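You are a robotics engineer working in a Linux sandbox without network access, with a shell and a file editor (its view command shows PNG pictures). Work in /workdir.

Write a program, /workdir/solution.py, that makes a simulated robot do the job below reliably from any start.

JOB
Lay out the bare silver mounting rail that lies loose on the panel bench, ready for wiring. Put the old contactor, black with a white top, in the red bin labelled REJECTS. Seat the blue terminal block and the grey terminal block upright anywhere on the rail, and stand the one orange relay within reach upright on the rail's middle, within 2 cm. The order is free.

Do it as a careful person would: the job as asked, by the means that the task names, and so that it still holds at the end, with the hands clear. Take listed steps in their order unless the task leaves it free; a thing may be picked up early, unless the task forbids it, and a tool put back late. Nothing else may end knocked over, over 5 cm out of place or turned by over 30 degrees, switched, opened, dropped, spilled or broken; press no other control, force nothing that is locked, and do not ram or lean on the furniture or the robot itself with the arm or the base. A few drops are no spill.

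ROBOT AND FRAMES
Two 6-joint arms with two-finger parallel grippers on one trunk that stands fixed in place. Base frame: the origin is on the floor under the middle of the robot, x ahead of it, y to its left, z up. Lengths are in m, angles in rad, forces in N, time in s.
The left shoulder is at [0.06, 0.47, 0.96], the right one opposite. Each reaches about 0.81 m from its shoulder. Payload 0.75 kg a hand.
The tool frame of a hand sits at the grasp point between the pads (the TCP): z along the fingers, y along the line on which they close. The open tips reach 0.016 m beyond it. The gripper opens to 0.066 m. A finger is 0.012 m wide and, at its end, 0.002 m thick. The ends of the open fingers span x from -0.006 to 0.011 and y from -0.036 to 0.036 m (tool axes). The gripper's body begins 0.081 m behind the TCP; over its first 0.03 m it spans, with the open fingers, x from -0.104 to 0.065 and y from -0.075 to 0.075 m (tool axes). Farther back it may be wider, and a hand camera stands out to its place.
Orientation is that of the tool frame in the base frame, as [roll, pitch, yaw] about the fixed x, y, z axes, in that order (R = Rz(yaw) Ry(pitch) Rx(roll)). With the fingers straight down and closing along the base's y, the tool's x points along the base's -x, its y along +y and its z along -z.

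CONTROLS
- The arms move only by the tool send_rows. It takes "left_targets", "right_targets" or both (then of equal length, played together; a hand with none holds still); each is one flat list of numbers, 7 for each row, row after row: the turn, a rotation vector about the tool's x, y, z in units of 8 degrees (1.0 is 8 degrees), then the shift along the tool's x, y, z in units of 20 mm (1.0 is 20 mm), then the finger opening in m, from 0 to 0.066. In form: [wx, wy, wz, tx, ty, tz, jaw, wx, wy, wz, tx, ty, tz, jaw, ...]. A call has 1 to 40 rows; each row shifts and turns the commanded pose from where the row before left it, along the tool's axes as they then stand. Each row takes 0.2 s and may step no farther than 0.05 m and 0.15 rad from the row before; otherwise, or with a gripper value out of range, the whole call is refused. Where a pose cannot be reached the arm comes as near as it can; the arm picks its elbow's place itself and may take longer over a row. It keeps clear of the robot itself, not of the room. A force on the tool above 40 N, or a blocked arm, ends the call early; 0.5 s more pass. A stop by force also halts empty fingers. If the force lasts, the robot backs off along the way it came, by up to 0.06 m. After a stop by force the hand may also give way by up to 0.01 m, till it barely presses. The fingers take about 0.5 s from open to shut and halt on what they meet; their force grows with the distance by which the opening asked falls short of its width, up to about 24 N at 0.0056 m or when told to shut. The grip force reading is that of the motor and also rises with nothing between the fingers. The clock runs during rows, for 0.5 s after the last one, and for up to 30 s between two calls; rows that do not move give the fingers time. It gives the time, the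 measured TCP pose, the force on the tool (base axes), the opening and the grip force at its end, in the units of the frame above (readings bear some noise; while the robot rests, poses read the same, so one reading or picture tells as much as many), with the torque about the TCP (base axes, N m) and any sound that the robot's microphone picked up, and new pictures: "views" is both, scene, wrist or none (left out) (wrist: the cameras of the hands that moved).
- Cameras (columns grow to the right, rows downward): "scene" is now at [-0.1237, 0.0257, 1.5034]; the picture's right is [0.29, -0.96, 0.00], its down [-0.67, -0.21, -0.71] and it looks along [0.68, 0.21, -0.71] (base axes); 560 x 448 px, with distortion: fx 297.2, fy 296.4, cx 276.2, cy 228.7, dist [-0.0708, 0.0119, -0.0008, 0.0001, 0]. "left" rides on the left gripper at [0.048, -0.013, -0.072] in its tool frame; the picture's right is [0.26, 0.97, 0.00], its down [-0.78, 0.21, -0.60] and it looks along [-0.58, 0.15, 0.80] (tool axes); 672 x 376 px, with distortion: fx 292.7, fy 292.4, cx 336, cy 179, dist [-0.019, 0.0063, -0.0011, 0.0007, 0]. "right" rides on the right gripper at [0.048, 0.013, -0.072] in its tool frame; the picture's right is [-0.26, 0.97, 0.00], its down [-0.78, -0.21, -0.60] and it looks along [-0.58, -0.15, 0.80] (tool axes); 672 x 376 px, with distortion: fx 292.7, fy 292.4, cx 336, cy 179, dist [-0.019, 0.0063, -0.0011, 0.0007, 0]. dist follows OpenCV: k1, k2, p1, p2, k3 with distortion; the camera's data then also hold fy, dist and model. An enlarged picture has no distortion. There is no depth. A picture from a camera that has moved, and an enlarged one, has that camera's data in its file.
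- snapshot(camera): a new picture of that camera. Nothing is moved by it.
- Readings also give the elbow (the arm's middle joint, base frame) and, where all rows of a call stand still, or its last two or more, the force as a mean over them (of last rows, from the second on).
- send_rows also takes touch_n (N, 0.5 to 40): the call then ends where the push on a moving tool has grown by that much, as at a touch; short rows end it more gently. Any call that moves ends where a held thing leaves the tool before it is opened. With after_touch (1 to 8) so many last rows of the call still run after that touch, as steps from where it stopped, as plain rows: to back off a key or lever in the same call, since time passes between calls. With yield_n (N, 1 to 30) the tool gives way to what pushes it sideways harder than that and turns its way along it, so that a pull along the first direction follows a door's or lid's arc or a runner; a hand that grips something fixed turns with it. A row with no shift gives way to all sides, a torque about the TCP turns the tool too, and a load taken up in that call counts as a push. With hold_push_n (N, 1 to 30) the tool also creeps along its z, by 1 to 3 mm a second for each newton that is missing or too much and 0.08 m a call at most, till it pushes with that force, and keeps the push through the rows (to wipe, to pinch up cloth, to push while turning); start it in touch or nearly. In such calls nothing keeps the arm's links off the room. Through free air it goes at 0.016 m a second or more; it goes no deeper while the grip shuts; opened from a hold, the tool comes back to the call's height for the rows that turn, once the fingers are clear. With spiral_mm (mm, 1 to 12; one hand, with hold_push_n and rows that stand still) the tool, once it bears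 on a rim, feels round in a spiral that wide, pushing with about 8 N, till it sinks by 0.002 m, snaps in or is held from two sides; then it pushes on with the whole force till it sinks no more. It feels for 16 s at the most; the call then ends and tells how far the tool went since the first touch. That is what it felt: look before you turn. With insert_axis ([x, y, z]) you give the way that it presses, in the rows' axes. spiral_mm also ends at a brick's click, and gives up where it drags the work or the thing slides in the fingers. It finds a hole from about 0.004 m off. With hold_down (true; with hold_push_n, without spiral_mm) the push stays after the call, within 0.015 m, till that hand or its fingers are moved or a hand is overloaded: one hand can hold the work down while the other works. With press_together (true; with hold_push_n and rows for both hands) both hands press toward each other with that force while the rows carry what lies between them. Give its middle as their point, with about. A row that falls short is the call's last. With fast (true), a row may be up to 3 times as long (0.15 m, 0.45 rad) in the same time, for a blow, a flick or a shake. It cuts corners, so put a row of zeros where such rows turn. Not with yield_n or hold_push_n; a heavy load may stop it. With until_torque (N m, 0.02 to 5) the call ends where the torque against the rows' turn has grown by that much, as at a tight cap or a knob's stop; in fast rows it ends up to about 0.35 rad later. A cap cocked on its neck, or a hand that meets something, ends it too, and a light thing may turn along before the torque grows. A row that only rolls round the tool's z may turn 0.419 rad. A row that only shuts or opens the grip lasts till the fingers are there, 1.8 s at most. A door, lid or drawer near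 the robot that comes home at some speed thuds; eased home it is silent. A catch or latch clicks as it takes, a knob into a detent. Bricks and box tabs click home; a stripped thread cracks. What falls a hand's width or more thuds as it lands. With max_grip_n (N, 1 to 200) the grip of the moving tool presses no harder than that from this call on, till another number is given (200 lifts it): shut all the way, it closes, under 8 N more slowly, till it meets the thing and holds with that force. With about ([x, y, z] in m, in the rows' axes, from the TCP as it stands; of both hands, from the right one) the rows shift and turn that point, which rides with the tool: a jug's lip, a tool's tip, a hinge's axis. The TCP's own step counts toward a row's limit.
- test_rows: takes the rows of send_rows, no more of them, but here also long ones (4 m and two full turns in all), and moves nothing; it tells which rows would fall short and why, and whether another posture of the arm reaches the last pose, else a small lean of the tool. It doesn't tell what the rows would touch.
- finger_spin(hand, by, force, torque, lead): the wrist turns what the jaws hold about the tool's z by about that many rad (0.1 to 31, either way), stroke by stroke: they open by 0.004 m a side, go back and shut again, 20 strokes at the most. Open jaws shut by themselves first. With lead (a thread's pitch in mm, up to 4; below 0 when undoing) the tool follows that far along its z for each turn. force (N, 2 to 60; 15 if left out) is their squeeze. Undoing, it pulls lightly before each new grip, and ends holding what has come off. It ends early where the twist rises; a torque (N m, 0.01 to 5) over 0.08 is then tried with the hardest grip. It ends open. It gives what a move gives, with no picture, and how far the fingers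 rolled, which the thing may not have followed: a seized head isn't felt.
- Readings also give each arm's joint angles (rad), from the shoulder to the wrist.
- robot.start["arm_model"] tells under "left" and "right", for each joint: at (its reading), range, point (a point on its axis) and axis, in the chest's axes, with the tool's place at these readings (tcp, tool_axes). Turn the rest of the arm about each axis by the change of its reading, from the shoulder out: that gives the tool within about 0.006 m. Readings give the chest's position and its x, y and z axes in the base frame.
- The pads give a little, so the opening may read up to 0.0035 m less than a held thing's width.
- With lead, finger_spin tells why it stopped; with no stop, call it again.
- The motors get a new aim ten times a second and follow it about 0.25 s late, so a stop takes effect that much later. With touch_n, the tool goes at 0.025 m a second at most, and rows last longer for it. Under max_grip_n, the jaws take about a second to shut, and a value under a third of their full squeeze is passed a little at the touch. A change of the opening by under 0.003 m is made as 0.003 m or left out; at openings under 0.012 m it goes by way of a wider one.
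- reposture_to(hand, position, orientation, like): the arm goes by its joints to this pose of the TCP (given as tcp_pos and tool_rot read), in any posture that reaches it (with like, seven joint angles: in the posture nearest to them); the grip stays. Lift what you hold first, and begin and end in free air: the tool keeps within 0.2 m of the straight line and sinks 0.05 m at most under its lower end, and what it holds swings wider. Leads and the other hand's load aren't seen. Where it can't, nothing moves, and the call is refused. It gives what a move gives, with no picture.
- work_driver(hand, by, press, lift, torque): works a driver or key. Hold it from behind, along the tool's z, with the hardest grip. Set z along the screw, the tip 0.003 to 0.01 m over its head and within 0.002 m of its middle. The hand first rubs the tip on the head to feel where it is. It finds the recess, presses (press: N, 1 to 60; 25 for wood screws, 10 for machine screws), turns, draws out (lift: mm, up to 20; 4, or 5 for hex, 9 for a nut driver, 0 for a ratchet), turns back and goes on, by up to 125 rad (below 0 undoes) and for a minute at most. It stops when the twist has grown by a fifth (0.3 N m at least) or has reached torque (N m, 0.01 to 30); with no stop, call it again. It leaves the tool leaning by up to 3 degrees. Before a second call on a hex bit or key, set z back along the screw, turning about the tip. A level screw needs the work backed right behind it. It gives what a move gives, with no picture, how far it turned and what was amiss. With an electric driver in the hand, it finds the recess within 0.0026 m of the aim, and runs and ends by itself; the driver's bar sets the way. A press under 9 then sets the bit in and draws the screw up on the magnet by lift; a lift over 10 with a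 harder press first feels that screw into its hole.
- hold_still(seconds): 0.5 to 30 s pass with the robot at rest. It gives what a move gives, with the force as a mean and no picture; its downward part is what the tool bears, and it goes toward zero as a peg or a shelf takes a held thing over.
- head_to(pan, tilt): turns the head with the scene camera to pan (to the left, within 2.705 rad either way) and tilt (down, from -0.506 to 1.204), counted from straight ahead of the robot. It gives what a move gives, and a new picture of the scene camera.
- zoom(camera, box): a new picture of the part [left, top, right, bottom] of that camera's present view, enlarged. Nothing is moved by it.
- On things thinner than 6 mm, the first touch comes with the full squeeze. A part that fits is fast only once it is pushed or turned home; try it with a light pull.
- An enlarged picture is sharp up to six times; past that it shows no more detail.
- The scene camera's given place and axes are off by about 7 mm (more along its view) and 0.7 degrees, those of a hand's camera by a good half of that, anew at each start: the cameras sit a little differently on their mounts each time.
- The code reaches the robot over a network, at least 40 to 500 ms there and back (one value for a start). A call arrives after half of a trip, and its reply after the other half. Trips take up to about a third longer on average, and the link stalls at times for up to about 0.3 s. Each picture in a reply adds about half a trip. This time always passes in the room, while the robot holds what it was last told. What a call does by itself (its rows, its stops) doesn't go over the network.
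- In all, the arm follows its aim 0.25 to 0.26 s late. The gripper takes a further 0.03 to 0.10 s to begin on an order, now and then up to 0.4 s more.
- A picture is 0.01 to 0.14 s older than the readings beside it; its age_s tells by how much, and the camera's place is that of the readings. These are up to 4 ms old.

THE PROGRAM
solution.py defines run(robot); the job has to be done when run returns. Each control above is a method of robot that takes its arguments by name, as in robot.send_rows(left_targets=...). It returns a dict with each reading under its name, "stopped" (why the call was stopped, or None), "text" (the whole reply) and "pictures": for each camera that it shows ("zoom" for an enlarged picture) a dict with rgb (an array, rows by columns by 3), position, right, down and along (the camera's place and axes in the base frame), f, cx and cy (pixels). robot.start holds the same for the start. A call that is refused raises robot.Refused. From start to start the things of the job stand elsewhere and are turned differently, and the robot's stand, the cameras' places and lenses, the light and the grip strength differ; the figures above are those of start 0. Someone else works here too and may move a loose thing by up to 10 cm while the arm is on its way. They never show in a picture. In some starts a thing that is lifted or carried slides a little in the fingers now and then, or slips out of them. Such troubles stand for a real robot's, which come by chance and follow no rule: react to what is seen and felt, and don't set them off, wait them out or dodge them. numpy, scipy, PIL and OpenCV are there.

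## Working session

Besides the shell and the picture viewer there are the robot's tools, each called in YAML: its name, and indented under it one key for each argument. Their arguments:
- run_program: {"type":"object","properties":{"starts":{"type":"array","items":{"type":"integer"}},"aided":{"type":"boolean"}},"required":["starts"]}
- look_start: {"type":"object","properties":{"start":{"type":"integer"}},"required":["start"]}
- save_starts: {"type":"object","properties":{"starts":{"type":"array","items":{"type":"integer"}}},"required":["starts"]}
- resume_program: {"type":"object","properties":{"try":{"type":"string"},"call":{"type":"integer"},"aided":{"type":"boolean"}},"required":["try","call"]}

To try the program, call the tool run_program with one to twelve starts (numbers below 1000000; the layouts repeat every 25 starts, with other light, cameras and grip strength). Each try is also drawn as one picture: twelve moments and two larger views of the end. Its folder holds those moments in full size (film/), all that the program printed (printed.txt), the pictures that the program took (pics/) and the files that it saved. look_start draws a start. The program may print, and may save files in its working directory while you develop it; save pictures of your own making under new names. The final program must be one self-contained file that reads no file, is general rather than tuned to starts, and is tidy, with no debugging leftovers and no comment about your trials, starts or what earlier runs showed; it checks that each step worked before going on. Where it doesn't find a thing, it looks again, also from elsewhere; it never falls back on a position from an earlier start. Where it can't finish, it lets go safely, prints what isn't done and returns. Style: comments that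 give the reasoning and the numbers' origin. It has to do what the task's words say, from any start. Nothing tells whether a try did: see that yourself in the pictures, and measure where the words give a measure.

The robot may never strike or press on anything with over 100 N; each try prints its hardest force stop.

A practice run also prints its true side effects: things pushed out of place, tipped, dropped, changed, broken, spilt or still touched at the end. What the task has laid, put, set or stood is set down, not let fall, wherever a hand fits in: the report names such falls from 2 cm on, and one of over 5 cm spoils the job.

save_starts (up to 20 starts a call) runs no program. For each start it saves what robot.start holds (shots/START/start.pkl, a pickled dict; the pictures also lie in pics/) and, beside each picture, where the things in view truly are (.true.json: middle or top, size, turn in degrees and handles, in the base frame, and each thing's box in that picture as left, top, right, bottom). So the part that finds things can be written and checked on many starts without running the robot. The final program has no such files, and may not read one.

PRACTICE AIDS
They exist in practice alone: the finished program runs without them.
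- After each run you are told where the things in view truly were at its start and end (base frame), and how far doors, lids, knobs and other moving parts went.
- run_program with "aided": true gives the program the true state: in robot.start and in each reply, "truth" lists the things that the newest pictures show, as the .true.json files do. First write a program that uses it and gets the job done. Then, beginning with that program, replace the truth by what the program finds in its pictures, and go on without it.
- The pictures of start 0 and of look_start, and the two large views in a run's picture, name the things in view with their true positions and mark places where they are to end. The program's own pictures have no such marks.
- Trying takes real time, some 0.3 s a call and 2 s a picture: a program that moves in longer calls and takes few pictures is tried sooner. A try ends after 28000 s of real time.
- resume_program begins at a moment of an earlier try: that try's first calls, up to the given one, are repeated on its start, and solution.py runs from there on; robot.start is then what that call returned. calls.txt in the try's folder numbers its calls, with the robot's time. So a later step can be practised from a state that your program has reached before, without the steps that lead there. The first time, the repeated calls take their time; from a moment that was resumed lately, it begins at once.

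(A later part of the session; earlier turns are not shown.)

```bash
cd /workdir; cat src/2_vision.py src/3_bench.py
```

```text
# ---------------------------------------------------------------- pictures

BENCH_RGB = np.array([92.0, 155.0, 152.0])    # the bench mat in neutral light: the white balance


class View:
    """An undistorted picture with its camera, and for each paint a map (0..1) of where it shows."""

    def __init__(self, picture, close=False):
        self.close = close       # from a hand, whose own shade may dim the paints
        self.focal = np.array([picture["f"], picture.get("fy", picture["f"])], float)
        self.centre = np.array([picture["cx"], picture["cy"]], float)
        left, _, right = np.linalg.svd(
            np.column_stack([picture["right"], picture["down"], picture["along"]]))
        self.pose = pose_of(picture["position"], left @ right)
        rgb = np.asarray(picture["rgb"])
        if "dist" in picture:
            lens = np.array([[self.focal[0], 0, self.centre[0]],
                             [0, self.focal[1], self.centre[1]], [0, 0, 1]])
            rgb = cv2.undistort(rgb, lens, np.asarray(picture["dist"], float))
        self.size = np.array(rgb.shape[1::-1])
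        rgb = cv2.GaussianBlur(rgb.astype(np.float32), (0, 0), 0.6)
        green, blue = self.tints(rgb)
        mat = (green > 0.27) & (green < 1.0) & (np.abs(blue) < 0.25) & (rgb[..., 1] > 70)
        if mat.mean() > 0.02:
            rgb = (rgb * (BENCH_RGB / np.median(rgb[mat], axis=0))).astype(np.float32)
        self.rgb = rgb
        # After balancing, (green, blue) is about (0.5, 0) for the mat, (0, 0) for grey, (1.6, 0.9)
        # for blue, (-0.5, -1.3) for orange and (-2, -0.5) for red; the ramps lie in between.
        # In the bin, white turns pink (green -0.45) and black a dim red.
        green, blue = self.tints(rgb)
        bright = rgb.max(2)
        red = ramp(green, -0.7, -1.0) * (ramp(bright, 35, 55) if close else ramp(bright, 70, 90))
        self.paints = np.array([
            ramp(blue, 0.25, 0.45) * ramp(bright, 45, 70),
            ramp(blue, -0.3, -0.5) * ramp(green, 0.05, -0.15) * ramp(green, -1.15, -0.9)
            * ramp(bright, 60, 90),
            red,
            ramp(green, 0.36, 0.22) * ramp(green, -0.7, -0.5) * ramp(np.abs(blue), 0.32, 0.2)
            * (ramp(bright, 30, 45) if close else ramp(bright, 65, 90)),
            ramp(bright, 85, 60) * (1 - red),
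            ramp(green, 0.24, 0.36) * ramp(np.abs(blue), 0.3, 0.18) * ramp(bright, 60, 85),
        ], np.float32)

    @staticmethod
    def tints(rgb):
        """Log ratios green/red and blue/green, which shading leaves alone."""
        logs = np.log(rgb + 4)
        return logs[..., 1] - logs[..., 0], logs[..., 2] - logs[..., 1]

    def project(self, points):
        local = (np.asarray(points) - self.pose[:3, 3]) @ self.pose[:3, :3]
        return local[..., :2] / np.maximum(local[..., 2:], 1e-3) * self.focal + self.centre, local[..., 2]

    def rays(self, pixels):
        flat = (np.asarray(pixels, float) - self.centre) / self.focal
        return np.concatenate([flat, np.ones(flat.shape[:-1] + (1,))], -1) @ self.pose[:3, :3].T

    def at_height(self, pixels, z):
        """Where the pixels' rays come down to height z (far away, for rays that never do)."""
        rays = self.rays(pixels)
        return self.pose[:3, 3] + rays * ((z - self.pose[2, 3]) / np.minimum(rays[..., 2:], -1e-3))

    def shows(self, pixels, border=0):
        return ((pixels >= border) & (pixels <= self.size - 1 - border)).all(-1)

    def paint_at(self, paints, pixels):
        """The share of the given paints at the nearest pixels."""
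        column, row = np.moveaxis(np.clip(np.rint(pixels), 0, self.size - 1).astype(int), -1, 0)
        return self.paints[paints, row, column]

    def first_hits(self, pixels, things):
        """Depth, paint and index of the thing that each pixel would show (inf, -1, -1 for none)."""
        rays = self.rays(pixels)
        units = rays / norm(rays, axis=1)[:, None]
        depth = np.full(len(rays), np.inf)
        paint, owner = np.full((2, len(rays)), -1)
        for index, (shape, pose) in enumerate(things):
            to_middle = carry(pose, shape.middle) - self.pose[:3, 3]
            near = np.flatnonzero(to_middle @ to_middle - (units @ to_middle) ** 2 < shape.radius ** 2)
            if not len(near):
                continue
            eye = (self.pose[:3, 3] - pose[:3, 3]) @ pose[:3, :3]
            local = rays[near] @ pose[:3, :3]
            for planes, solid_paint in zip(shape.faces, shape.paints):
                rate = local @ planes[:, :3].T
                rate[np.abs(rate) < 1e-12] = 1e-12
                crossing = -(planes[:, :3] @ eye + planes[:, 3]) / rate
                enter = np.where(rate < 0, crossing, -np.inf).max(1)
                leave = np.where(rate > 0, crossing, np.inf).min(1)
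                hit = (enter > 0) & (enter < leave) & (enter < depth[near])
                depth[near[hit]], paint[near[hit]], owner[near[hit]] = enter[hit], solid_paint, index
        return depth, paint, owner


def sample(image, pixels):
    return cv2.remap(image, pixels.astype(np.float32), None, cv2.INTER_LINEAR,
                     borderMode=cv2.BORDER_REPLICATE)


# ---------------------------------------------------------------- laying shapes on pictures
# A "thing" below is a pair (shape, pose).

# Points of a shape where its paint ends, their pixels and outward normals, the paint, and whether
# what lies behind is another thing of the same paint.
Outline = namedtuple("Outline", "points pixels normals paints alike")


def outline(view, things, index, spacing=4):
    """The visible outline of one of the things, a point every few pixels; None if nothing shows."""
    shape, pose = things[index]
    ends, depth = view.project(carry(pose, shape.edges))
    counts = np.minimum(norm(ends[:, 0] - ends[:, 1], axis=1) / spacing, 120).astype(int)
    counts[depth.max(1) < 0.02] = 0
    edge = np.repeat(np.arange(len(counts)), counts)
    share = (np.arange(len(edge)) - (np.cumsum(counts) - counts)[edge] + 0.5) / counts[edge]
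    along = shape.edges[edge, 1] - shape.edges[edge, 0]
    points = shape.edges[edge, 0] + share[:, None] * along
    pixels, depth = view.project(carry(pose, points))
    keep = view.shows(pixels, 4) & (depth > 0.02)
    keep[keep] = view.first_hits(pixels[keep], things)[0] > depth[keep] - 0.0004
    if not keep.any():
        return None
    points, pixels, paints = points[keep], pixels[keep], shape.edge_paints[edge[keep]]
    tangents = view.project(carry(pose, points + 0.01 * along[keep]))[0] - pixels
    normals = tangents[:, ::-1] * (-1, 1) / norm(tangents, axis=1)[:, None]
    # Look close by and a little farther out on both sides: the thing's paint must fill just one.
    probes = pixels + np.array([0.3, 2.3, -0.3, -2.3])[:, None, None] * normals
    _, seen, owner = (v.reshape(4, -1) for v in view.first_hits(probes.reshape(-1, 2), things))
    own = (seen == paints) & (owner == index)
    keep = (own[0] == own[1]) & (own[2] == own[3]) & (own[0] != own[2])
    if not keep.any():
        return None
    normals[own[0]] *= -1
    alike = np.where(own[0], seen[3], seen[1]) == paints
    return Outline(points[keep], pixels[keep], normals[keep], paints[keep], alike[keep])


def find_edges(view, line, reach):
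    """For each outline point, how far out (pixels, within reach) the edge lies, and if there is one."""
    side = 6                                                  # half pixels averaged on either side
    steps = np.arange(-2 * reach - side, 2 * reach + side + 1) / 2
    inner = np.arange(side, len(steps) - side)
    probes = line.pixels[:, None] + steps[:, None] * line.normals[:, None]

    def drop(profile):
        total = np.cumsum(np.insert(profile, 0, 0, axis=1), axis=1)
        return (total[:, inner] - total[:, inner - side]
                - total[:, inner + side + 1] + total[:, inner + 1]) / side

    strength = np.zeros((len(probes), len(inner)))
    for paint in np.unique(line.paints):
        rows = line.paints == paint
        strength[rows] = drop(sample(view.paints[paint], probes[rows]))
    if reach <= 4:
        # Labels reach up to some edges; there it is enough that the mat begins.
        strength = np.maximum(strength, -0.8 * drop(sample(view.paints[TEAL], probes)))
    rows = line.alike | view.close
    if rows.any():
        # With like paint on both sides only a step in brightness tells, so trust it close by alone.
        contrast = np.abs(drop(np.log(sample(view.rgb, probes[rows]).mean(2) + 20)))
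        strength[rows] = np.maximum(strength[rows] * ~line.alike[rows, None],
                                    0.75 * contrast / (contrast + 0.06) * (np.abs(steps[inner]) <= 4))
    best = np.argmax(strength - 0.15 * np.abs(steps[inner]) / reach, axis=1)
    found = strength[np.arange(len(best)), best] > 0.5
    offsets = steps[inner][best]
    for _ in range(2):
        # To a fraction of a pixel: where the colour is half way between its two sides.
        across = offsets[:, None] + np.arange(-2.5, 2.6, 0.5)
        colours = sample(view.rgb, line.pixels[:, None] + across[..., None] * line.normals[:, None])
        colours = colours - colours[:, -2:].mean(1, keepdims=True)
        inside = colours[:, :2].mean(1, keepdims=True)
        share = np.clip((colours * inside).sum(2) / ((inside ** 2).sum(2) + 1), 0, 1)
        offsets = offsets + np.clip(share.sum(1) / 2 - 2.75, -1, 1)
    return offsets, found & view.shows(line.pixels + offsets[:, None] * line.normals, 3)


def agreement(view, things, index):
    """How well a thing's outline and filling match the picture (0..1), and on how many points."""
    line = outline(view, things, index)
    if line is None:
        return 0.0, 0
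    offsets, found = find_edges(view, line, 3)
    good = found & (np.abs(offsets) < 1.5)
    # Where the same paint goes on beyond the outline, a missing edge counts only half.
    mute = ~good & (view.paint_at(line.paints, line.pixels + 3 * line.normals) > 0.5) \
        & (view.paint_at(line.paints, line.pixels - 2 * line.normals) > 0.5)
    score = good.sum() / (len(good) - 0.5 * mute.sum())
    low, high = line.pixels.min(0), line.pixels.max(0)
    grid = np.stack(np.meshgrid(*np.linspace(low, high, 16).T), -1).reshape(-1, 2)
    _, paint, owner = view.first_hits(grid, things)
    if (owner == index).any():
        # Labels and screws cover up to half of a part.
        score *= ramp(view.paint_at(paint[owner == index], grid[owner == index]).mean(), 0.2, 0.5)
    return float(score), len(good)


def best_shift(view, line, radius, stride=2):
    """The shift within radius (pixels) that best lays an outline on its paint, and its score."""
    span = np.arange(-(radius // stride), radius // stride + 1) * stride
    shifts = np.stack(np.meshgrid(span, span), -1).reshape(-1, 2)
    every = slice(None, None, len(line.pixels) // 60 + 1)
    pixels, normals, paints = line.pixels[every, None], line.normals[every, None], line.paints[every, None]
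    gap = 1.0 + stride
    inside, outside = pixels - gap * normals + shifts, pixels + gap * normals + shifts
    scores = (np.maximum(view.paint_at(paints, inside) - view.paint_at(paints, outside), 0)
              * view.shows(outside)).mean(0)
    best = np.argmax(scores - 0.05 * norm(shifts, axis=1) / radius)
    return shifts[best], scores[best]


def fit(view, things, play, reaches=(10, 6, 3, 3), used=None, riding=(), pivot=None, shift=None):
    """Adjust poses till the outlines lie on the picture's edges; returns the things, adjusted.

    play maps a thing's index, or "camera", to how far it may be off: three shifts and three turns,
    in the base frame's axes. The camera (view.pose, changed in place) turns about pivot, and the
    riding things go with it. Only the used things' edges count. shift, in pixels, is a first guess
    of where they lie. Each round seeks the edges within its reach and solves by Gauss-Newton, with
    Cauchy weights against stray edges.
    """
    things, first, first_camera = list(things), list(things), view.pose
    keys = list(play)
    spread = np.concatenate([play[key] for key in keys])
    change = np.zeros(len(spread))
    used = [k for k in range(len(things)) if k not in riding] if used is None else used
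    pivot = first_camera[:3, 3] if pivot is None else pivot

    def moved(pose, about, by):
        return pose_of(about + by[:3], turn(by[3:])) @ pose_of(-about) @ pose

    for reach in reaches if shift is None else (None, *reaches):
        matches = []
        for index in used:
            line = outline(view, things, index)
            if line is not None and reach is None:
                matches.append((index, line.points, line.normals, line.pixels + shift))
            elif line is not None:
                offsets, found = find_edges(view, line, reach)
                edges = line.pixels + offsets[:, None] * line.normals
                matches.append((index, line.points[found], line.normals[found], edges[found]))
        for _ in range(4):
            matrix, pull = np.diag(spread ** -2), -change / spread ** 2
            for index, points, normals, edges in matches:
                pose = things[index][1]
                points = carry(pose, points)
                pixels, depth = view.project(points)
                misses = ((edges - pixels) * normals).sum(1)
                slope = np.column_stack([normals * view.focal, -(normals * (pixels - view.centre)).sum(1)])
                slope = slope / depth[:, None] @ view.pose[:3, :3].T
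                jacobian = np.zeros((len(misses), len(keys), 6))
                if index in play:
                    jacobian[:, keys.index(index)] = np.hstack([slope, np.cross(points - pose[:3, 3], slope)])
                if "camera" in play:
                    slot = keys.index("camera")
                    arm = points - pivot - change[6 * slot:6 * slot + 3]
                    jacobian[:, slot] = -np.hstack([slope, np.cross(arm, slope)])
                jacobian = jacobian.reshape(len(misses), len(spread))
                # Points of one edge share their error, so each counts as a fraction of a measurement.
                weights = np.full(len(misses), 0.02) if reach is None \
                    else (0.5 / reach) / (1 + (4 * misses / reach) ** 2)
                matrix += jacobian.T @ (jacobian * weights[:, None])
                pull += jacobian.T @ (weights * misses)
            change += np.linalg.solve(matrix, pull)
            for key, by in zip(keys, change.reshape(-1, 6)):
                if key == "camera":
                    view.pose = moved(first_camera, pivot, by)
                    for index in riding:
                        things[index] = first[index][0], moved(first[index][1], pivot, by)
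                else:
                    things[key] = first[key][0], moved(first[key][1], first[key][1][:3, 3], by)
    return things


def level_play(shift, spin):
    """Play for a thing that stays on its level, as it rests."""
    return np.array([shift, shift, 1e-6, 1e-6, 1e-6, spin])
< truncated lines 278-299 >
...s less than half of the outline stays unhidden. But
    nor does it speak against a thing that is known to have been there: that one stays likely.
    """
    things = fit(view, [(SHAPES[name], pose)] + others, {0: play}, reaches, used=[0])
    score, count = agreement(view, things, 0)
    whole = outline(view, things[:1], 0)
    if whole is None or count < 10:
        return (LIKELY + 0.05 if known and whole and len(whole.points) > 3 * count else 0.0), pose
    return score * max(ramp(count / len(whole.points), 0.1, 0.45), SURE * known), things[0][1]


def merit(found):
    """Of a (score, pose). A thing is taken to have fallen over only if that fits clearly better."""
    return -1 if found[1] is None else found[0] - 0.08 * (lean_of(found[1]) > 0.5)


def seeds_for(view, name, others, allowed):
    """Places about 35 mm apart where the thing's paint shows and no other thing accounts for it."""
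    shape = SHAPES[name]
    mask = ((view.paints[KEY_PAINT[name]] > 0.5) & (view.rgb.max(2) > 70)).astype(np.uint8)
    if KEY_PAINT[name] == LIGHT:
        # Light patches over 90 mm across (floor, base plate, printer) are none of the parts.
        width = int(0.09 * view.focal[0] / view.project(view.at_height(view.size / 2, BENCH_Z))[1])
        if 3 < width < 120:
            disc = cv2.getStructuringElement(cv2.MORPH_ELLIPSE, (width, width))
            mask -= cv2.morphologyEx(mask, cv2.MORPH_OPEN, disc) & mask
    mask = cv2.erode(mask, np.ones((3, 3), np.uint8))
    pixels = 2.0 * np.argwhere(mask[::2, ::2])[:, ::-1]
    height = 0.06 if name == "contactor" else shape.middle[2]        # where the key paint is
    places = view.at_height(pixels, BENCH_Z + height)
    keep = allowed(places)
    keep[keep] = view.first_hits(pixels[keep], others)[1] != KEY_PAINT[name]
    places, seeds = places[keep], []
    spacing = 0.08 if name == "bin" else 0.035
    while len(places):
        cells, which, counts = np.unique(np.floor(places[:, :2] / spacing), axis=0,
                                         return_inverse=True, return_counts=True)
        if counts.max() < 3:
            break
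        seed = places[which.ravel() == counts.argmax()].mean(0)
        seed = places[norm(places - seed, axis=1) < 1.5 * spacing].mean(0) * 0.5 + seed * 0.5
        seeds.append(seed)
        gone = (norm(places - seed, axis=1) < spacing) | (which.ravel() == counts.argmax())
        places = places[~gone]
    return seeds[:40]


def stands_out(view, name, pose, others):
    """Whether a match lies within the picture and has mat (or bin) about it, unlike a patch of floor."""
    line = outline(view, [(SHAPES[name], pose)] + others, 0)
    if line is None or view.shows(view.project(carry(pose, SHAPES[name].frame))[0]).mean() < 0.8:
        return False
    beyond = line.pixels + 3 * line.normals
    return (view.paint_at(TEAL, beyond) + view.paint_at(RED, beyond)).mean() > 0.15


def search(view, name, others, allowed):
    """Seek a thing wherever allowed(places) holds, upright first; returns (score, pose)."""
    shape = SHAPES[name]
    seeds = seeds_for(view, name, others, allowed)
    spin = {"rail": 6, "bin": 10}.get(name, 15) * DEG
    best = (0.0, None)
    for rest in RESTS[name]:
        guesses = []
        for seed in seeds:
            scale = view.focal[0] / view.project(seed)[1]                # pixels a metre
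            radius = int(scale * (0.06 if name == "bin" else 0.035)) + 2
            for yaw in np.arange(0, rest.period - 1e-6, spin):
                axes = turn(yaw * UP) @ rest.axes
                pose = resting(name, axes, *seed[:2])
                line = outline(view, [(shape, pose)], 0, spacing=3)
                if line is None or len(line.points) < 10:
                    continue
                shift, score = best_shift(view, line, radius, stride=max(2, radius // 12))
                middle = middle_of(name, pose)
                place = view.at_height(view.project(middle)[0] + shift, middle[2])
                guesses.append((score, resting(name, axes, *place[:2])))
        tried = []
        for score, pose in sorted(guesses, key=lambda guess: -guess[0]):
            if score < 0.2 or len(tried) == 8:
                break
            if any(norm((pose - other)[:3, 3]) < 0.012 and angle_between(pose, other) < 1.5 * spin
                   for other in tried):
                continue
            tried.append(pose)
            found = refine(view, name, pose, others)
            if (merit(found) > merit(best) and allowed(middle_of(name, found[1])[None])[0]
                    and stands_out(view, name, found[1], others)):
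                best = found
        if best[0] > CLEAN:
            break
    return best



# ---------------------------------------------------------------- the map of the bench

SHOULDERS = {"left": np.array([0.06, 0.47, 0.96]), "right": np.array([0.06, -0.47, 0.96])}
HEAD_TILT = 0.8          # looks at the bench 0.5 m ahead
CLUTTER_HEIGHT = 0.04    # taken for whatever else lies on the mat (tools, a cable gland, a base plate)

# A grid of places on the bench's plane, and those that an arm's 0.81 m could get to.
CELL = 0.003
GRID = np.stack(np.meshgrid(np.arange(0.1, 1.0, CELL), np.arange(-1.0, 1.1, CELL), BENCH_Z,
                            indexing="ij"), -1)[:, :, 0]
IN_REACH = np.min([norm(GRID - shoulder, axis=2) for shoulder in SHOULDERS.values()], axis=0) < 0.81


class Trouble(Exception):
    """A step did not go as planned."""


def cells_of(points):
    """Grid rows and columns of points, ready for indexing."""
    return tuple(np.clip(np.rint((points[..., k] - GRID[0, 0, k]) / CELL), 0, GRID.shape[k] - 1).astype(np.int32)
                 for k in (0, 1))


def hull_cells(points):
    """The cells within the convex hull of points, seen from above."""
    mask = np.zeros(GRID.shape[:2], np.uint8)
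    cv2.fillConvexPoly(mask, cv2.convexHull(np.column_stack(cells_of(points)[::-1])), 1)
    return mask > 0


def distance_to(mask):
    return CELL * cv2.distanceTransform(1 - mask.astype(np.uint8), cv2.DIST_L2, 5)


def mat_cells(view):
    """The cells where the picture shows bare mat, and all of the bench's top that lies between them."""
    pixels, depth = view.project(GRID)
    bare = (depth > 0) & view.shows(pixels) & (view.paint_at(TEAL, pixels) > 0.5)
    count, labels, stats, _ = cv2.connectedComponentsWithStats((distance_to(~bare) > CELL).astype(np.uint8))
    if count < 2:
        return bare, np.zeros_like(bare)
    return bare, hull_cells(GRID[labels == 1 + stats[1:, cv2.CC_STAT_AREA].argmax()])


class Obstacles:
    """What stands on the bench, taken as columns from the bench up to each solid's top."""

    def __init__(self, poses, clutter):
        layers = {BENCH_Z + CLUTTER_HEIGHT: clutter}
        for name, pose in poses.items():
            for solid in SHAPES[name].solids:
                corners = carry(pose, solid)
                top = np.ceil(corners[:, 2].max() / 0.002) * 0.002
                layers[top] = hull_cells(corners) | layers.get(top, False)
        self.layers = [(top, distance_to(mask)) for top, mask in layers.items() if mask.any()]

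    def gap(self, points, above=0.0):
        """Each point's distance to the nearest column that reaches higher than above; 0.1 at most."""
        cells, heights = cells_of(points), points[..., 2].astype(np.float32)
        squares = np.full(heights.shape, 0.01, np.float32)
        for top, distances in self.layers:
            if top > above:
                squares = np.minimum(squares, distances[cells] ** 2 + np.maximum(heights - np.float32(top), 0) ** 2)
        return np.sqrt(squares)


class Bench:
    """Where the things are, as the scene camera sees them. A thing in a hand is not in the map."""

    def __init__(self, robot):
        self.robot = robot
        self.poses = {}
        self.pan = robot.start["head pan, tilt"][0]
        self.top = np.zeros(GRID.shape[:2], bool)
        self.clutter = np.zeros(GRID.shape[:2], bool)
        self.scene = None
        self.seen_close = None       # a thing that a hand has just seen better than the next survey can

    def obstacles(self, without=None):
        return Obstacles(self.others(without), self.clutter)

    def others(self, name):
        return {other: pose for other, pose in self.poses.items() if other != name}

    def turn_head(self, pan):
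        self.scene = View(self.robot.head_to(pan=float(pan), tilt=HEAD_TILT)["pictures"]["scene"])

    def aim(self):
        """Find the bench's top and face the part of it that is within reach."""
        for pan in (self.pan, 0.7, -0.7):
            self.turn_head(pan)
            self.top |= mat_cells(self.scene)[1]
            if (self.top & IN_REACH).sum() * CELL ** 2 > 0.1:
                break
        if not (self.top & IN_REACH).any():
            raise Trouble("the bench is not in sight")
        middle = GRID[self.top & IN_REACH].mean(0) - self.scene.pose[:3, 3]
        self.pan = np.arctan2(middle[1], middle[0])
        self.turn_head(self.pan)
        self.top = hull_cells(GRID[self.top | mat_cells(self.scene)[1]])

    def enlarged(self, points):
        """A new scene picture, enlarged to the part that shows these points."""
        pixels = np.clip(self.scene.project(points)[0], 0, self.scene.size)
        low, high = np.maximum(pixels.min(0) - 8, 0), np.minimum(pixels.max(0) + 8, self.scene.size)
        return View(self.robot.zoom(camera="scene", box=[int(v) for v in (*low, *high)])["pictures"]["zoom"])

    def overview(self):
        places = GRID[self.top & IN_REACH]
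        return self.enlarged(np.concatenate([places, places + 0.08 * UP]))

    def level_under(self, name, pose):
        """The height of what a thing at this place must be resting on."""
        if name in ("bin", "rail"):
            return BENCH_Z
        if "bin" in self.poses:
            x, y, _ = carry(inv(self.poses["bin"]), middle_of(name, pose))
            if abs(x) < 0.07 and abs(y) < 0.08:
                return BENCH_Z + BIN_FLOOR
        if "rail" in self.poses:
            x, y, _ = carry(inv(self.poses["rail"]) @ pose, SHAPES[name].frame).T
            if ((np.abs(x) < 0.097) & (np.abs(y) < 0.013)).any() or (y.min() < 0 < y.max() and abs(x.mean()) < 0.1):
                return BENCH_Z + RAIL_TOP
        return BENCH_Z

    def settle(self, view, name, pose, known=False):
        """Fit a thing near this pose, resting on whatever lies there; returns (score, pose)."""
        others = things_of(self.others(name))
        score, pose = refine(view, name, pose, others, known=known)
        rise = self.level_under(name, pose) - lowest_of(name, pose)
        if abs(rise) > 0.001:
            # Slide it along the line of sight, which leaves its picture as it is.
            middle = middle_of(name, pose)
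            place = view.at_height(view.project(middle)[0], middle[2] + rise)
            score, pose = refine(view, name, shifted(pose, place - middle), others, known=known)
        return score, pose

    def seek(self, view, name, around=None):
        """Search the bench within reach, or only near a place; returns (score, pose)."""
        region = IN_REACH & (distance_to(self.top) < 0.012)
        if around is not None:
            region &= norm(GRID - around, axis=2) < 0.2
        score, pose = search(view, name, things_of(self.others(name)), lambda places: region[cells_of(places)])
        return (score, pose) if pose is None else self.settle(view, name, pose)

    def update(self, view, names, anywhere=True, least=LIKELY):
        """Find the named things in a picture: where they were, else nearby, else anywhere.

        Only a part can have got farther than nearby, by falling from a hand on the way.
        """
        scores, sought_among = {}, {}
        for _ in range(2):         # twice, as a half hidden thing matches only once its screen is known
            for name in names:
                last = self.poses.get(name)
                best = (0.0, None) if last is None else self.settle(view, name, last, known=True)
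                if best[0] < CLEAN and sought_among.get(name) != set(self.others(name)):
                    sought_among[name] = set(self.others(name))
                    if last is not None:
                        nearby = self.seek(view, name, last[:3, 3])
                        best = nearby if merit(nearby) > merit(best) + 0.03 else best
                    if best[0] < LIKELY and anywhere and (last is None or name in BASES):
                        best = max(best, self.seek(view, name), key=merit)
                scores[name] = best[0]
                if best[0] > least:
                    self.poses[name] = best[1]
        return scores

    def glance(self):
        """Bring the map up to date with an arm in the picture: what it hides stays as it was."""
        return self.update(self.overview(), list(self.poses), anywhere=False, least=SURE)

    def survey(self):
        """Map the bench, with the arms out of the picture."""
        view = self.overview()
        scores = self.update(view, [name for name in SHAPES if name != self.seen_close])
        self.seen_close = None
        for name in [name for name in self.poses if scores.get(name, 1) < SURE]:
            # A weak match gets a second chance, enlarged further.
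            around = middle_of(name, self.poses[name]) + np.array(box(*[both(SHAPES[name].radius + 0.04)] * 2, [0]))
            scores[name] = max(scores[name], self.update(self.enlarged(around), [name], anywhere=False)[name])
            if scores[name] <= LIKELY and name in BASES:
                del self.poses[name]
        self.find_clutter(view)
        return scores

    def missing(self):
        return [name for name in SHAPES if name not in self.poses]

    def find_clutter(self, view):
        """Clutter is what is neither mat nor a known thing, and over 12 mm wide (unlike scratches)."""
        bare, top = mat_cells(view)
        known = ~top
        for name, pose in self.poses.items():
            known |= hull_cells(view.at_height(view.project(carry(pose, SHAPES[name].corners))[0], BENCH_Z))
        unknown = ~bare & (distance_to(known) > 0.008)
        self.clutter = unknown & (distance_to(distance_to(~unknown) > 0.007) < 0.01)

    def is_done(self, name):
        """Whether a part is where the job wants it, with some room to spare."""
        if name not in self.poses or BASES[name] not in self.poses:
            return False
        pose = inv(self.poses[BASES[name]]) @ self.poses[name]
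        x, y, _ = np.abs(middle_of(name, pose))
        if name == "contactor":
            return x < 0.055 and y < 0.065 and lowest_of(name, pose) < 0.015
        if lean_of(pose) > 10 * DEG or pose[2, 3] < RAIL_TOP / 2:
            return False
        if name == "relay":
            return x < 0.014 and y < 0.008
        return x < 0.091 and y < 0.012 and abs(pose[0, 0]) < np.sin(30 * DEG)
```

```bash
cd /workdir; sed -n 272,305p src/2_vision.py; cat src/4_hand.py
```

```text
    return things


def level_play(shift, spin):
    """Play for a thing that stays on its level, as it rests."""
    return np.array([shift, shift, 1e-6, 1e-6, 1e-6, spin])


def free_play(shift, spin):
    return np.repeat([shift, spin], 3)


# ---------------------------------------------------------------- finding things

# Agreements: one that no other pose would beat, a good match, and the least that is believed.
CLEAN, SURE, LIKELY = 0.93, 0.8, 0.55
KEY_PAINT = {"bin": RED, "blue block": BLUE, "relay": ORANGE,
             "contactor": LIGHT, "rail": LIGHT, "grey block": LIGHT}


def things_of(poses):
    return [(SHAPES[name], pose) for name, pose in poses.items()]


def refine(view, name, pose, others, play=level_play(0.02, 0.3), reaches=(8, 5, 3, 3), known=False):
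    """Fit one thing among the others, which may hide it; returns (score, pose).

    A sliver proves little, so the score fades as less than half of the outline stays unhidden. But
    nor does it speak against a thing that is known to have been there: that one stays likely.
    """
    things = fit(view, [(SHAPES[name], pose)] + others, {0: play}, reaches, used=[0])
    score, count = agreement(view, things, 0)
    whole = outline(view, things[:1], 0)
    if whole is None or count < 10:


# ---------------------------------------------------------------- arms and hands

UPPER_ARM, FOREARM, WRIST_TO_TCP = 0.306, 0.300, 0.2       # from the robot's arm model
FULL_REACH = 0.597       # shoulder to wrist, just short of a straight elbow
EASY_REACH = 0.57        # not exceeded on the way; beyond it the force reading grows fast (see stairs)
LOADED_REACH = 0.545     # beyond it, a shoulder that lifts the contactor may read 40 N; lowering reads little
MOST_BEND = 2.1          # of the wrist, whose end is at 2.2
OPEN = 0.066
NARROWEST_HOLD = 0.009   # fingers that read less hold nothing: the thinnest part is 16 mm
CARRY_STEP, FREE_STEP, FINE_STEP = 0.02, 0.03, 0.008        # longest shift in one row
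HIGH = 1.08              # at this height the hand passes over everything, however it leans
FEWEST_POINTS = 14       # of outline (one every 4 pixels), for a thing to serve as a landmark
TRAVEL_GAP = 0.035       # kept from all things on the way; more than the map's and arms' errors

# The soft joints stick: each moves only while its command leads it by enough. For the arm's swing,
# shoulder and elbow, these are first guesses of the leads at which they move backward and forward;
# every move measures them anew. The shoulder bears most, and its band spans 30 mm at the tool.
BREAKAWAY = np.array([[-0.003, -0.045, -0.014], [0.003, -0.002, 0.004]])
WIDEST_BAND = np.array([0.014, 0.07, 0.026])
MOST_LEAD = np.array([0.04, 0.11, 0.05])
TAKE_UP = np.array([0.006, 0.014, 0.008])       # change of lead in one row; fits the row's 0.05 m
SAG = {"contactor": np.array([[0, 0.02, 0.008], [0, 0.008, 0.004]])}    # shift under its 4 N; the rest are light
MOST_STOPS = 8           # in one move; each go gains some way, even if it is stopped
STRETCHED = 1.05         # elbow angle (wrist 0.525 m out) below which friction alone may read over 30 N


class Slipped(Exception):
    """The held thing has left the fingers, so there is no use in trying the step again."""


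def persistent(move):
    """For moves through free air. Friction alone may stop them (see Hand.stairs): they are taken up again."""
    @wraps(move)
    def again(*args):
        for _ in range(MOST_STOPS):
            try:
                return move(*args)
            except Trouble as trouble:
                print(f"Going on, though {trouble}.")
        return move(*args)
    return again


def skin(xs, ys, zs):
    """Points on the surface of a box, at most 18 mm apart."""
    grid = np.array(box(*(np.linspace(low, high, int((high - low) / 0.018) + 2) for low, high in (xs, ys, zs))))
    return grid[((grid == grid.min(0)) | (grid == grid.max(0))).any(1)]


# The gripper in the tool frame, from the given spans and from pictures of it: housing, side bracket,
# wrist, and the camera (wide enough for either hand's).
HAND_BODY = np.concatenate([
    skin(both(0.025), both(0.08), (-0.11, -0.075)),
    skin((-0.115, -0.06), both(0.025), (-0.145, -0.095)),
    skin((-0.06, 0.025), both(0.03), (-0.17, -0.12)),
    skin((0.042, 0.066), both(0.025), (-0.092, -0.068))])


def hand_gaps(tools, opening, obstacles):
    """For a stack of tool poses, the least room about the fingers and about the gripper's body."""
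    fingers = carry(tools, np.concatenate([
        np.linspace(*solid.reshape(2, -1, 3)[:, :4], 3).reshape(-1, 3) for solid in finger_shape(opening).solids]))
    body = carry(tools, HAND_BODY)
    # Height is known best, so fingertips may come closer to the bench than to a thing. The body's
    # points are sparse and its size is less sure, hence its 8 mm of allowance.
    return (np.minimum(obstacles.gap(fingers), 3 * (fingers[..., 2] - BENCH_Z - 0.0015)).min(1),
            np.minimum(obstacles.gap(body), body[..., 2] - BENCH_Z).min(1) - 0.008)


def backed(tools, distance):
    """Tool poses drawn back along the fingers."""
    return tools @ pose_of((0, 0, -distance))


def along(path, places):
    """Poses at fractional indices of a path."""
    index = np.minimum(places.astype(int), len(path) - 2)
    hops, shares = inv(path[index]) @ path[index + 1], (places - index)[:, None]
    hops[:, :3, :3], hops[:, :3, 3] = turn(shares * turn_vector(hops)), shares * hops[:, :3, 3]
    return path[index] @ hops


def spread(lengths, shares):
    """The fractional indices at which a path with hops of these lengths has run these shares."""
    marks = np.concatenate([[0], np.cumsum(lengths + 1e-9)])
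    return np.interp(shares * marks[-1], marks, np.arange(len(marks)))


def paced(path, step):
    """Poses a row apart along a path, from its start on, setting off and arriving gently."""
    hops = inv(path[:-1]) @ path[1:]
    # A turn of 0.11 rad counts as one step, which keeps within the 0.15 rad allowed.
    lengths = np.maximum(norm(hops[:, :3, 3], axis=1) / step, norm(turn_vector(hops), axis=1) / 0.11)
    count = int(lengths.sum()) + 3
    speeds = np.minimum(np.minimum(np.arange(count + 1), count + 1 - np.arange(count + 1)) / 3, 1)
    return along(path, spread(lengths, np.cumsum(speeds) / speeds.sum()))


class Hand:
    """One arm. Its poses are those of the real hand in the bench's map, not the readings."""

    def __init__(self, robot, side, bench):
        self.robot, self.side, self.bench = robot, side, bench
        self.shoulder = SHOULDERS[side]
        sign = np.sign(self.shoulder[1])
        # Parked, the arm is out of the scene camera's way; the gate leads there round the shoulder.
        self.gate = pose_of((0.38, 0.47 * sign, 1.14), FINGERS_DOWN)
        self.parking = pose_of((0.2, 0.77 * sign, 1.14), tool_axes(65 * DEG * sign, 0))
        self.error = np.eye(4)       # from reading to map, in axes that turn with the arm
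        self.opening = OPEN
        self.held = None             # name of the thing in the fingers
        self.grip = None             # its pose in the tool frame
        self.breakaway = BREAKAWAY.copy()
        self.note(robot.start)
        self.view = View(robot.start["pictures"][side])          # the newest picture
        self.mount = inv(self.reading) @ self.view.pose
        self.anchor()

    def note(self, reply):
        self.reading = pose_of(reply[f"{self.side}_tcp_pos"],
                               Rotation.from_euler("xyz", reply[f"{self.side}_tool_rot"]).as_matrix())
        self.width = reply[f"{self.side}_width"]
        self.joints = reply[f"{self.side}_joint angles"]

    # ------------------------------------------------------------ readings, map and reach

    def arm_frames(self, tools):
        """Frames at the TCP whose x points away from the shoulder; the arm's sag is steady in them."""
        outward = np.arctan2(tools[..., 1, 3] - self.shoulder[1], tools[..., 0, 3] - self.shoulder[0])
        frames = tools.copy()
        frames[..., :3, :3] = turn(outward[..., None] * UP)
        return frames

    @property
    def pose(self):
        frame = self.arm_frames(self.reading)
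        return frame @ self.error @ inv(frame) @ self.reading

    def readings_for(self, tools):
        """The inverse of pose. The frames depend on the answer, so it takes a few rounds."""
        readings = tools
        for _ in range(3):
            frames = self.arm_frames(readings)
            readings = frames @ inv(self.error) @ inv(frames) @ tools
        return readings

    def wrist_of(self, tools):
        """From the shoulder to the wrist, as the readings will have it."""
        return backed(self.readings_for(tools), WRIST_TO_TCP)[..., :3, 3] - self.shoulder

    def within_reach(self, tools, reach=FULL_REACH):
        """The poses, each drawn level toward the shoulder as far as it takes to reach it."""
        wrist = self.wrist_of(tools)
        most = np.sqrt(np.maximum(np.minimum(reach, FULL_REACH) ** 2 - wrist[..., 2] ** 2, 0))[..., None]
        tools = tools.copy()
        tools[..., :2, 3] -= wrist[..., :2] * np.maximum(1 - most / norm(wrist[..., :2], axis=-1, keepdims=True), 0)
        return tools

    def raised(self, pose, height, reach=EASY_REACH):
        """The pose at least this high. An arm that is stretched already swings up and stretches no more."""
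        return self.within_reach(shifted(pose, max(height - pose[2, 3], 0) * UP), max(norm(self.wrist_of(pose)), reach))

    @property
    def easy_reach(self):
        return LOADED_REACH - 0.01 if self.held in SAG else EASY_REACH

    def lifted(self, height):
        """Where the hand gets to if it rises from here to this height."""
        return self.raised(self.pose, height, self.easy_reach)

    def arm_angles(self, readings):
        """Swing to the left, and downward pitch of shoulder and elbow, for poses as they are read."""
        x, y, z = np.moveaxis(backed(readings, WRIST_TO_TCP)[..., :3, 3] - self.shoulder, -1, 0)
        cosine = (x * x + y * y + z * z - UPPER_ARM ** 2 - FOREARM ** 2) / (2 * UPPER_ARM * FOREARM)
        elbow = np.arccos(np.clip(cosine, -1, 1))
        rise = np.arctan2(z, np.hypot(x, y)) + np.arctan2(FOREARM * np.sin(elbow), UPPER_ARM + FOREARM * np.cos(elbow))
        return np.stack([np.arctan2(y, x), -rise, elbow], -1)

    def forearm(self, swing, shoulder, elbow):
        """The frame at the wrist whose x lies along the forearm."""
        return (pose_of(self.shoulder, turn(swing * UP) @ turn((0, shoulder, 0)))
                @ pose_of((UPPER_ARM, 0, 0), turn((0, elbow, 0))) @ pose_of((FOREARM, 0, 0)))

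    def wrist_angles(self, tools):
        """Roll, bend and spin of the wrist for a stack of poses."""
        readings = self.readings_for(tools)
        swing, shoulder, elbow = self.arm_angles(readings).T
        forearms = Rotation.from_euler("ZY", np.column_stack([swing, shoulder + elbow]))
        return (forearms.inv() * Rotation.from_matrix(readings[:, :3, :3] @ turn((0, -np.pi / 2, 0)))).as_euler("XYX").T

    def wrist_allows(self, tools):
        """Whether each pose is short of the joints' ends (3.05 and 2.2 rad) and of a straight wrist."""
        roll, bend, spin = np.abs(self.wrist_angles(tools))
        return (roll < 2.2) & (bend > 0.2) & (bend < MOST_BEND) & (spin < 2.9)

    def glide(self, start, end):
        """Close poses from start to end, within reach and never through the wrist's dead angle.

        Where the wrist cannot swing the leaning hand round, the fingers point more nearly down midway.
        """
        ends = np.array([start, end])
        angles = Rotation.from_matrix(ends[:, :3, :3] @ FINGERS_DOWN).as_euler("ZYX") * (1, -1, 1)
        about = self.arm_angles(ends)[:, 0] - self.wrist_angles(ends)[2]
        angles[:, 0] = about + wrap(angles[:, 0] - about)
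        count = int(max(norm((end - start)[:3, 3]) / 0.01, np.abs(angles[1] - angles[0]).max() / 0.05)) + 2
        midway = np.minimum(3 * (0.5 - np.abs(np.linspace(-0.5, 0.5, count))), 1)
        reach = np.maximum(np.linspace(*norm(self.wrist_of(ends), axis=1), count), self.easy_reach)
        for easing in (0, 0.5, 1):
            eased = np.linspace(*angles, count) * (1 - easing * midway[:, None] * (0, 1, 1))
            path = self.within_reach(np.array([pose_of(place, tool_axes(*three)) for place, three in
                                               zip(np.linspace(*ends[:, :3, 3], count), eased)]), reach)
            if self.wrist_allows(path).all() or not self.wrist_allows(ends).all():
                break
        return path

    def stairs(self, path, rise):
        """Split a path of readings into legs that the stretched arm can follow.

        When shoulder and elbow move in opposite senses, their friction adds up in the force reading,
        and a nearly straight arm magnifies it past the 40 N at which moves stop. So there they take
        turns, the one that lifts going first: the hand strays upward only, by rise at the most.
        """
        angles = self.arm_angles(path)
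        _, shoulder, elbow = np.diff(angles, axis=0).T
        stretched = np.flatnonzero(np.minimum(angles[:-1, 2], angles[1:, 2]) < STRETCHED)
        if np.abs(elbow * (shoulder * elbow < 0))[stretched].sum() < 0.005:
            return [path]
        first, last = stretched[0], stretched[-1] + 1
        lifts = (FOREARM * np.maximum(np.abs(elbow), 2 * np.abs(shoulder)))[first:last]
        landings = first + spread(lifts, np.linspace(0, 1, int(lifts.sum() / rise) + 2))
        legs, half = [path[:first + 1]], max(last - first, 4)
        for stair in zip(landings, landings[1:]):
            piece = along(path, np.linspace(*stair, 2 * half + 1))
            angles = self.arm_angles(piece)
            change = angles[-1, 1:] - angles[0, 1:]
            angles[:, 1:] = angles[0, 1:] + change * np.clip(np.linspace(0, 2, len(piece))[:, None] - (change > 0), 0, 1)
            piece[:, :3, 3] = [self.forearm(*three)[:3, 3] for three in angles] + WRIST_TO_TCP * piece[:, :3, 2]
            legs += [piece[:half + 1], piece[half:]]
        return [leg for leg in legs + [path[last:]] if len(leg) > 1]

    def led(self, reading, lead):
        """The pose with swing, shoulder and elbow turned on by lead, and the wrist kept off its end."""
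        angles = self.arm_angles(reading)
        hand = inv(self.forearm(*angles)) @ reading
        excess = max(np.arccos(np.clip(hand[0, 2], -1, 1)) - MOST_BEND, 0)
        eased = pose_of(axes=turn(excess / np.sin(MOST_BEND + excess) * np.cross(hand[:3, 2], (1, 0, 0))))
        return self.forearm(*angles + lead) @ eased @ hand

    @property
    def lead(self):
        return wrap(self.arm_angles(self.command) - self.arm_angles(self.reading))

    # ------------------------------------------------------------ moving

    def anchor(self):
        """Rows count from the commanded pose, which no reading tells. So command one that holds the arm still."""
< truncated lines 293-312 >
...he call too. The joints' give accounts for 0.07 m at the most.
            cut_short = (reply["stopped"] or "out of reach" in reply["text"]
                         or norm((poses[-1] - self.reading)[:3, 3]) > 0.09)
            self.command = poses[-1]
            if cut_short:
                self.anchor()
            if self.held and self.width < NARROWEST_HOLD:
                raise Slipped(f"the {self.held} slipped out")
            if cut_short:
                raise Trouble(f"the {self.side} arm {'was stopped' if reply['stopped'] else 'fell short'}")
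        return reply

    def follow(self, legs, step, touching=False):
        """Go along legs of close readings, leading each joint by what it takes to move it its way."""
        lead = wanted = self.lead
        wrist_lead = inv(self.led(self.reading, lead)) @ self.command       # small, and simply kept
        commands, joints = [], np.arange(3)
        last_ways, turned_at = np.zeros(3), np.full(3, np.inf)
        for leg in legs:
            poses = paced(leg, step)
            angles = self.arm_angles(poses)
            for index, pose in enumerate(poses):
                ahead = angles[index:] - angles[index]
                ahead[np.abs(ahead) < 0.0015] = 0              # under a millimetre is no reason to reverse
                ways = np.sign(ahead[(ahead != 0).argmax(0), joints])
                wanted = np.where(ways, self.breakaway[(ways > 0).astype(int), joints], wanted)
                if angles[index, 2] < STRETCHED and ways[1] != ways[2]:
                    # The joint that waits leans the same way as the other, which makes the force read
                    # least. The shoulder stays within its band. Beside a lifting shoulder, which bears
                    # most, the elbow is led past its band's unsure edge, by 3 mm at the hand.
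                    idle, busy = (2, 1) if abs(ahead[:, 1]).max() > abs(ahead[:, 2]).max() else (1, 2)
                    ways[idle] = 0
                    wanted[idle] = np.interp(ways[busy] * idle / 2, (-1, 1), self.breakaway[:, idle])
                    wanted[2] -= 0.01 * (ways[1] < 0)
                turned_at = np.where(ways * last_ways < 0, angles[index], turned_at)
                last_ways = np.where(ways, ways, last_ways)
                while True:
                    change = np.clip(wanted - lead, -TAKE_UP, TAKE_UP)
                    # The elbow crosses its narrow band at once, so it waits for the shoulder to get half way.
                    short_of_half = np.sign(change[1]) * (self.breakaway[:, 1].mean() - lead[1] - change[1]) > 0.004
                    if angles[index, 2] < STRETCHED and change[1] * change[2] > 1e-9 and short_of_half:
                        change[2] = 0
                    lead = lead + change
                    commands.append(self.led(pose, lead) @ wrist_lead)
                    # At a leg's ends the hand waits for the whole take-up.
                    if 0 < index < len(poses) - 1 or np.allclose(lead, wanted):
                        break
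        reply = self.send(commands)
        if not touching:
            self.learn(last_ways, self.lead - lead, np.abs(angles[-1] - turned_at))
        return reply

    def learn(self, ways, misses, runs):
        """Correct the breakaway leads by what each joint missed its last run by."""
        # After a short last run, a joint may be ahead merely because it trailed in the run before.
        for joint in np.flatnonzero((ways != 0) & (ways * misses > -runs)):
            edges, way = self.breakaway[:, joint], int(ways[joint] > 0)
            edges[way] += misses[joint]
            edges[1 - way] = edges[way] - ways[joint] * np.clip(edges[1] - edges[0], 0, WIDEST_BAND[joint])
        self.breakaway = np.clip(self.breakaway, -MOST_LEAD, MOST_LEAD)

    def go(self, *poses, step=None, touching=False):
        step = step or (CARRY_STEP if self.held else FREE_STEP)
        stops = [self.pose, *poses]
        paths = [self.readings_for(self.glide(a, b)) for a, b in zip(stops, stops[1:])
                 if a is stops[0] or not np.allclose(a, b)]
        paths[0][0] = self.reading
        return self.follow([leg for path in paths for leg in self.stairs(path, 1.5 * step)], step, touching)

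    def is_at(self, pose, slack):
        """Whether the hand is within slack (along the base's x, y, z) and 2 degrees of a pose."""
        return norm((self.pose - pose)[:3, 3] / slack) < 1 and angle_between(self.pose, pose) < 2 * DEG

    @persistent
    def home_in(self, pose, slack):
        """Go to a pose and make up for what the soft joints miss it by: 2 mm a move, at best."""
        for _ in range(4):
            if self.is_at(pose, slack):
                break
            # Once the wrist is right, it is left alone.
            right = angle_between(self.pose, pose) < 1.5 * DEG
            self.go(pose_of(pose[:3, 3], self.pose[:3, :3]) if right else pose, step=FINE_STEP)

    def gaps(self, tools, obstacles):
        """The least room about the hand and what it holds, for a stack of poses."""
        gaps = np.minimum(*hand_gaps(tools, round(self.width, 3), obstacles))
        if self.held:
            load = carry(tools @ self.grip, SHAPES[self.held].frame)
            gaps = np.minimum(gaps, np.minimum(obstacles.gap(load), load[..., 2] - BENCH_Z).min(1))
        return gaps

    def lifted_clear(self, pose, gap):
        """The pose, raised till there is this much room about the hand."""
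        poses = np.array([self.raised(pose, pose[2, 3] + rise) for rise in np.arange(0, 0.2, 0.005)])
        return poses[np.argmax(np.minimum(self.gaps(poses, self.bench.obstacles()), gap))]

    @persistent
    def travel(self, pose):
        """Up, across and down to a pose, no higher than it takes to keep clear."""
        obstacles, ends = self.bench.obstacles(), np.array([self.pose, pose])
        end_gaps = self.gaps(ends, obstacles)
        for height in np.linspace(min(ends[:, 2, 3].min(), HIGH), HIGH + 0.05, 25):
            over = self.lifted(height), self.raised(pose, height)
            across = self.glide(*over)
            # Near either end the room may shrink to what there is at that end.
            wanted = end_gaps + 0.4 * norm(across[:, None, :2, 3] - ends[:, :2, 3], axis=2) - 0.003
            if (self.gaps(across, obstacles) >= np.minimum(wanted.min(1), TRAVEL_GAP)).all():
                break
        self.go(*over, pose)

    @persistent
    def withdraw(self):
        """Back out along the fingers and upward, till the readings show that it has happened."""
        start = self.pose
        for _ in range(3):
            self.go(shifted(backed(start, 0.01 if self.held else 0.035), 0.02 * UP), step=FINE_STEP)
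            if (self.pose - start)[2, 3] > 0.016:
                break

    def is_parked(self):
        return norm((self.reading - self.parking)[:3, 3]) < 0.08

    def come_out(self, pose):
        """Travel to a pose over the bench; from the parking place, by the gate and from above."""
        try:
            if self.is_parked():
                return self.go(self.gate, self.raised(pose, HIGH), pose)
        except Trouble as trouble:
            print(f"Going on, though {trouble}.")
        return self.travel(pose)

    @persistent
    def park(self):
        if not self.is_parked():
            start = self.pose
            by_gate = [self.gate] if abs(start[1, 3]) < 0.55 or start[2, 3] < HIGH else []
            self.go(self.lifted(HIGH), *by_gate, self.parking)

    def hold(self, name, grip=None):
        """Note what is in the fingers from now on (None for nothing)."""
        self.breakaway = self.breakaway + SAG.get(self.held, 0) - SAG.get(name, 0)
        self.held, self.grip = name, grip

    @persistent
    def set_fingers(self, opening):
        self.opening = opening
        self.send([self.command] * 4)

    # ------------------------------------------------------------ seeing

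    def picture(self):
        """A new picture of the hand camera, with the camera's pose in the tool frame."""
        self.view = View(self.send([self.command], views="wrist")["pictures"][self.side], close=True)
        self.view.pose = self.mount
        return self.view

    def calibrate(self):
        """The camera sits some millimetres off its given place: find it by the open fingers."""
        view = self.picture()
        fingers = [(finger_shape(round(self.width, 4)), np.eye(4))]
        fit(view, fingers, {"camera": free_play(0.004, 0.001)}, (30, 20, 10, 6, 3))
        if agreement(view, fingers, 0)[0] > LIKELY:
            self.mount = view.pose

    def find_grip(self, view):
        """Fit the held thing in the tool frame, since it may have slid; returns the agreement."""
        shape, to_tool = SHAPES[self.held], inv(self.pose)
        others = [(finger_shape(round(self.width, 4)), np.eye(4))]
        others += [(other, to_tool @ pose) for other, pose in things_of(self.bench.poses)]
        # Flat between the pads, it can shift along them and swing about their axis, but little else.
        play = np.array([0.006, 0.002, 0.006, 0.02, 0.15, 0.02])
        best = refine(view, self.held, self.grip, others, play, (14, 8, 5, 3, 3))
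        unmoved = best[0]
        if unmoved < 0.88:
            # Try it swung, and nearer or farther; its shift across the picture is sought for each.
            middle, axes = middle_of(self.held, self.grip) * (1, 0, 1), levelled(self.grip, (0, 1, 0))
            away, guesses = (middle - view.pose[:3, 3]) * (1, 0, 1), []
            for swing in np.arange(-45, 46, 9) * DEG:
                for share in (-0.1, 0, 0.1, 0.2):
                    guess = pose_of(middle + share * away, turn((0, swing, 0)) @ axes) @ pose_of(-shape.middle)
                    line = outline(view, [(shape, guess)] + others[:1], 0)
                    if line is not None:
                        guesses.append((*best_shift(view, line, 80, 4), guess))
            for shift, _, guess in sorted(guesses, key=lambda guess: -guess[1])[:6]:
                guess = fit(view, [(shape, guess)] + others, {0: play}, (), [0], shift=shift)[0][1]
                found = refine(view, self.held, guess, others, play, (16, 10, 6, 3, 3))
                if found[0] > max(best[0], unmoved + 0.08) and abs(middle_of(self.held, found[1])[1]) < 0.003:
                    best = found
        if best[0] > LIKELY - 0.1:
            self.grip = best[1]
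        return best[0]

    def things_around(self, pose):
        """The mapped things, then the fingers and what they hold with the hand at a pose."""
        things = things_of(self.bench.poses) + [(finger_shape(round(self.width, 4)), pose)]
        return things + ([(SHAPES[self.held], pose @ self.grip)] if self.held else [])

    def outlines_from(self, view, pose):
        """Set the view to the hand at a pose; returns the outlines of the mapped things that would show."""
        view.pose, things = pose @ self.mount, self.things_around(pose)
        lines = {name: outline(view, things, k) for k, name in enumerate(self.bench.poses)}
        return {name: line for name, line in lines.items() if line}

    def vantage(self, pose, name):
        """A clear pose from which a thing shows well: this one, else drawn in and aside to see past the load."""
        ways = [(0, 0, 0)] + [(-back, side * back, 0) for back in (0.04, 0.07, 0.1) for side in (1, -1)]
        best = (-1, None)
        for way in ways @ self.arm_frames(pose)[:3, :3].T:
            choice = self.lifted_clear(shifted(pose, way), 0.025)
            line = self.outlines_from(copy(self.view), choice).get(name)
            count = len(line.points) if line and self.wrist_allows(choice[None]).all() else 0
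            best = max(best, (count, choice), key=lambda found: found[0])
            if count >= 2 * FEWEST_POINTS:
                break
        return best[1]

    def look(self, focus=None, far=False, strict=False, least=LIKELY):
        """Find the hand in the map by its camera, chiefly by the focus; returns the view if that worked.

        From afar the estimate may be off by 40 mm and 6 degrees (the errors of the scene camera and
        of the arm together); after a first look, by a few millimetres. It is trouble if the focus is
        not where the map has it, or, when strict, any other thing near it. With no focus in view,
        the thing that shows best stands in for it.
        """
        view = self.picture()
        if self.held:
            self.find_grip(view)
        names, guess = list(self.bench.poses), self.pose
        first, lines = self.things_around(guess), self.outlines_from(view, guess)
        riding, pivot = range(len(names), len(first)), guess[:3, 3]
        counts = {name: len(line.points) for name, line in lines.items()}
        if max(counts.values(), default=0) < FEWEST_POINTS:
            return None
        chief = names.index(focus if counts.get(focus, 0) >= FEWEST_POINTS else max(counts, key=counts.get))
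        depth = np.median(view.project(carry(first[chief][1], lines[names[chief]].points))[1])
        radius = int(view.focal[0] * (0.045 if far else 0.015) / depth)
        shifts = [None]
        shifts.insert(0 if far else 1, best_shift(view, lines[names[chief]], radius, 2 + radius // 40)[0])
        camera_play = {"camera": free_play(0.012, 0.04) if far else free_play(0.004, 0.012)}
        play = {**camera_play, **{k: level_play(0.002, 0.03) for k in range(len(names))}}
        fits = []
        for shift in shifts:
            view.pose, things = guess @ self.mount, first
            if shift is not None:
                things = fit(view, things, camera_play, (12,), [chief], riding, pivot, shift)
            things = fit(view, things, play, (20, 12, 8, 5, 3, 3)[0 if far else 1:], None, riding, pivot)
            matches = {name: agreement(view, things, k) for k, name in enumerate(names)}
            scores = {name: score for name, (score, count) in matches.items()
                      if count >= (FEWEST_POINTS // 2 if name == names[chief] else 2 * FEWEST_POINTS)}
            fits.append((scores.get(names[chief], 0) + np.mean([*scores.values()] or [0]), scores, things, view.pose))
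            if fits[-1][0] > 2 * SURE:
                break
        _, scores, things, view.pose = max(fits, key=lambda found: found[0])
        if scores.get(names[chief], 0) < least:
            if names[chief] == focus:
                raise Trouble(f"the {focus} is not where it was")
            return None
        for name, score in scores.items():
            if strict and score < 0.3 and norm(self.bench.poses[name][:3, 3] - pivot) < 0.25:
                raise Trouble(f"the {name} is not where it was")
        frame = self.arm_frames(self.reading)
        self.error = inv(frame) @ view.pose @ inv(self.mount) @ inv(self.reading) @ frame
        self.bench.poses.update({name: things[names.index(name)][1] for name in scores if scores[name] > LIKELY})
        return view
```

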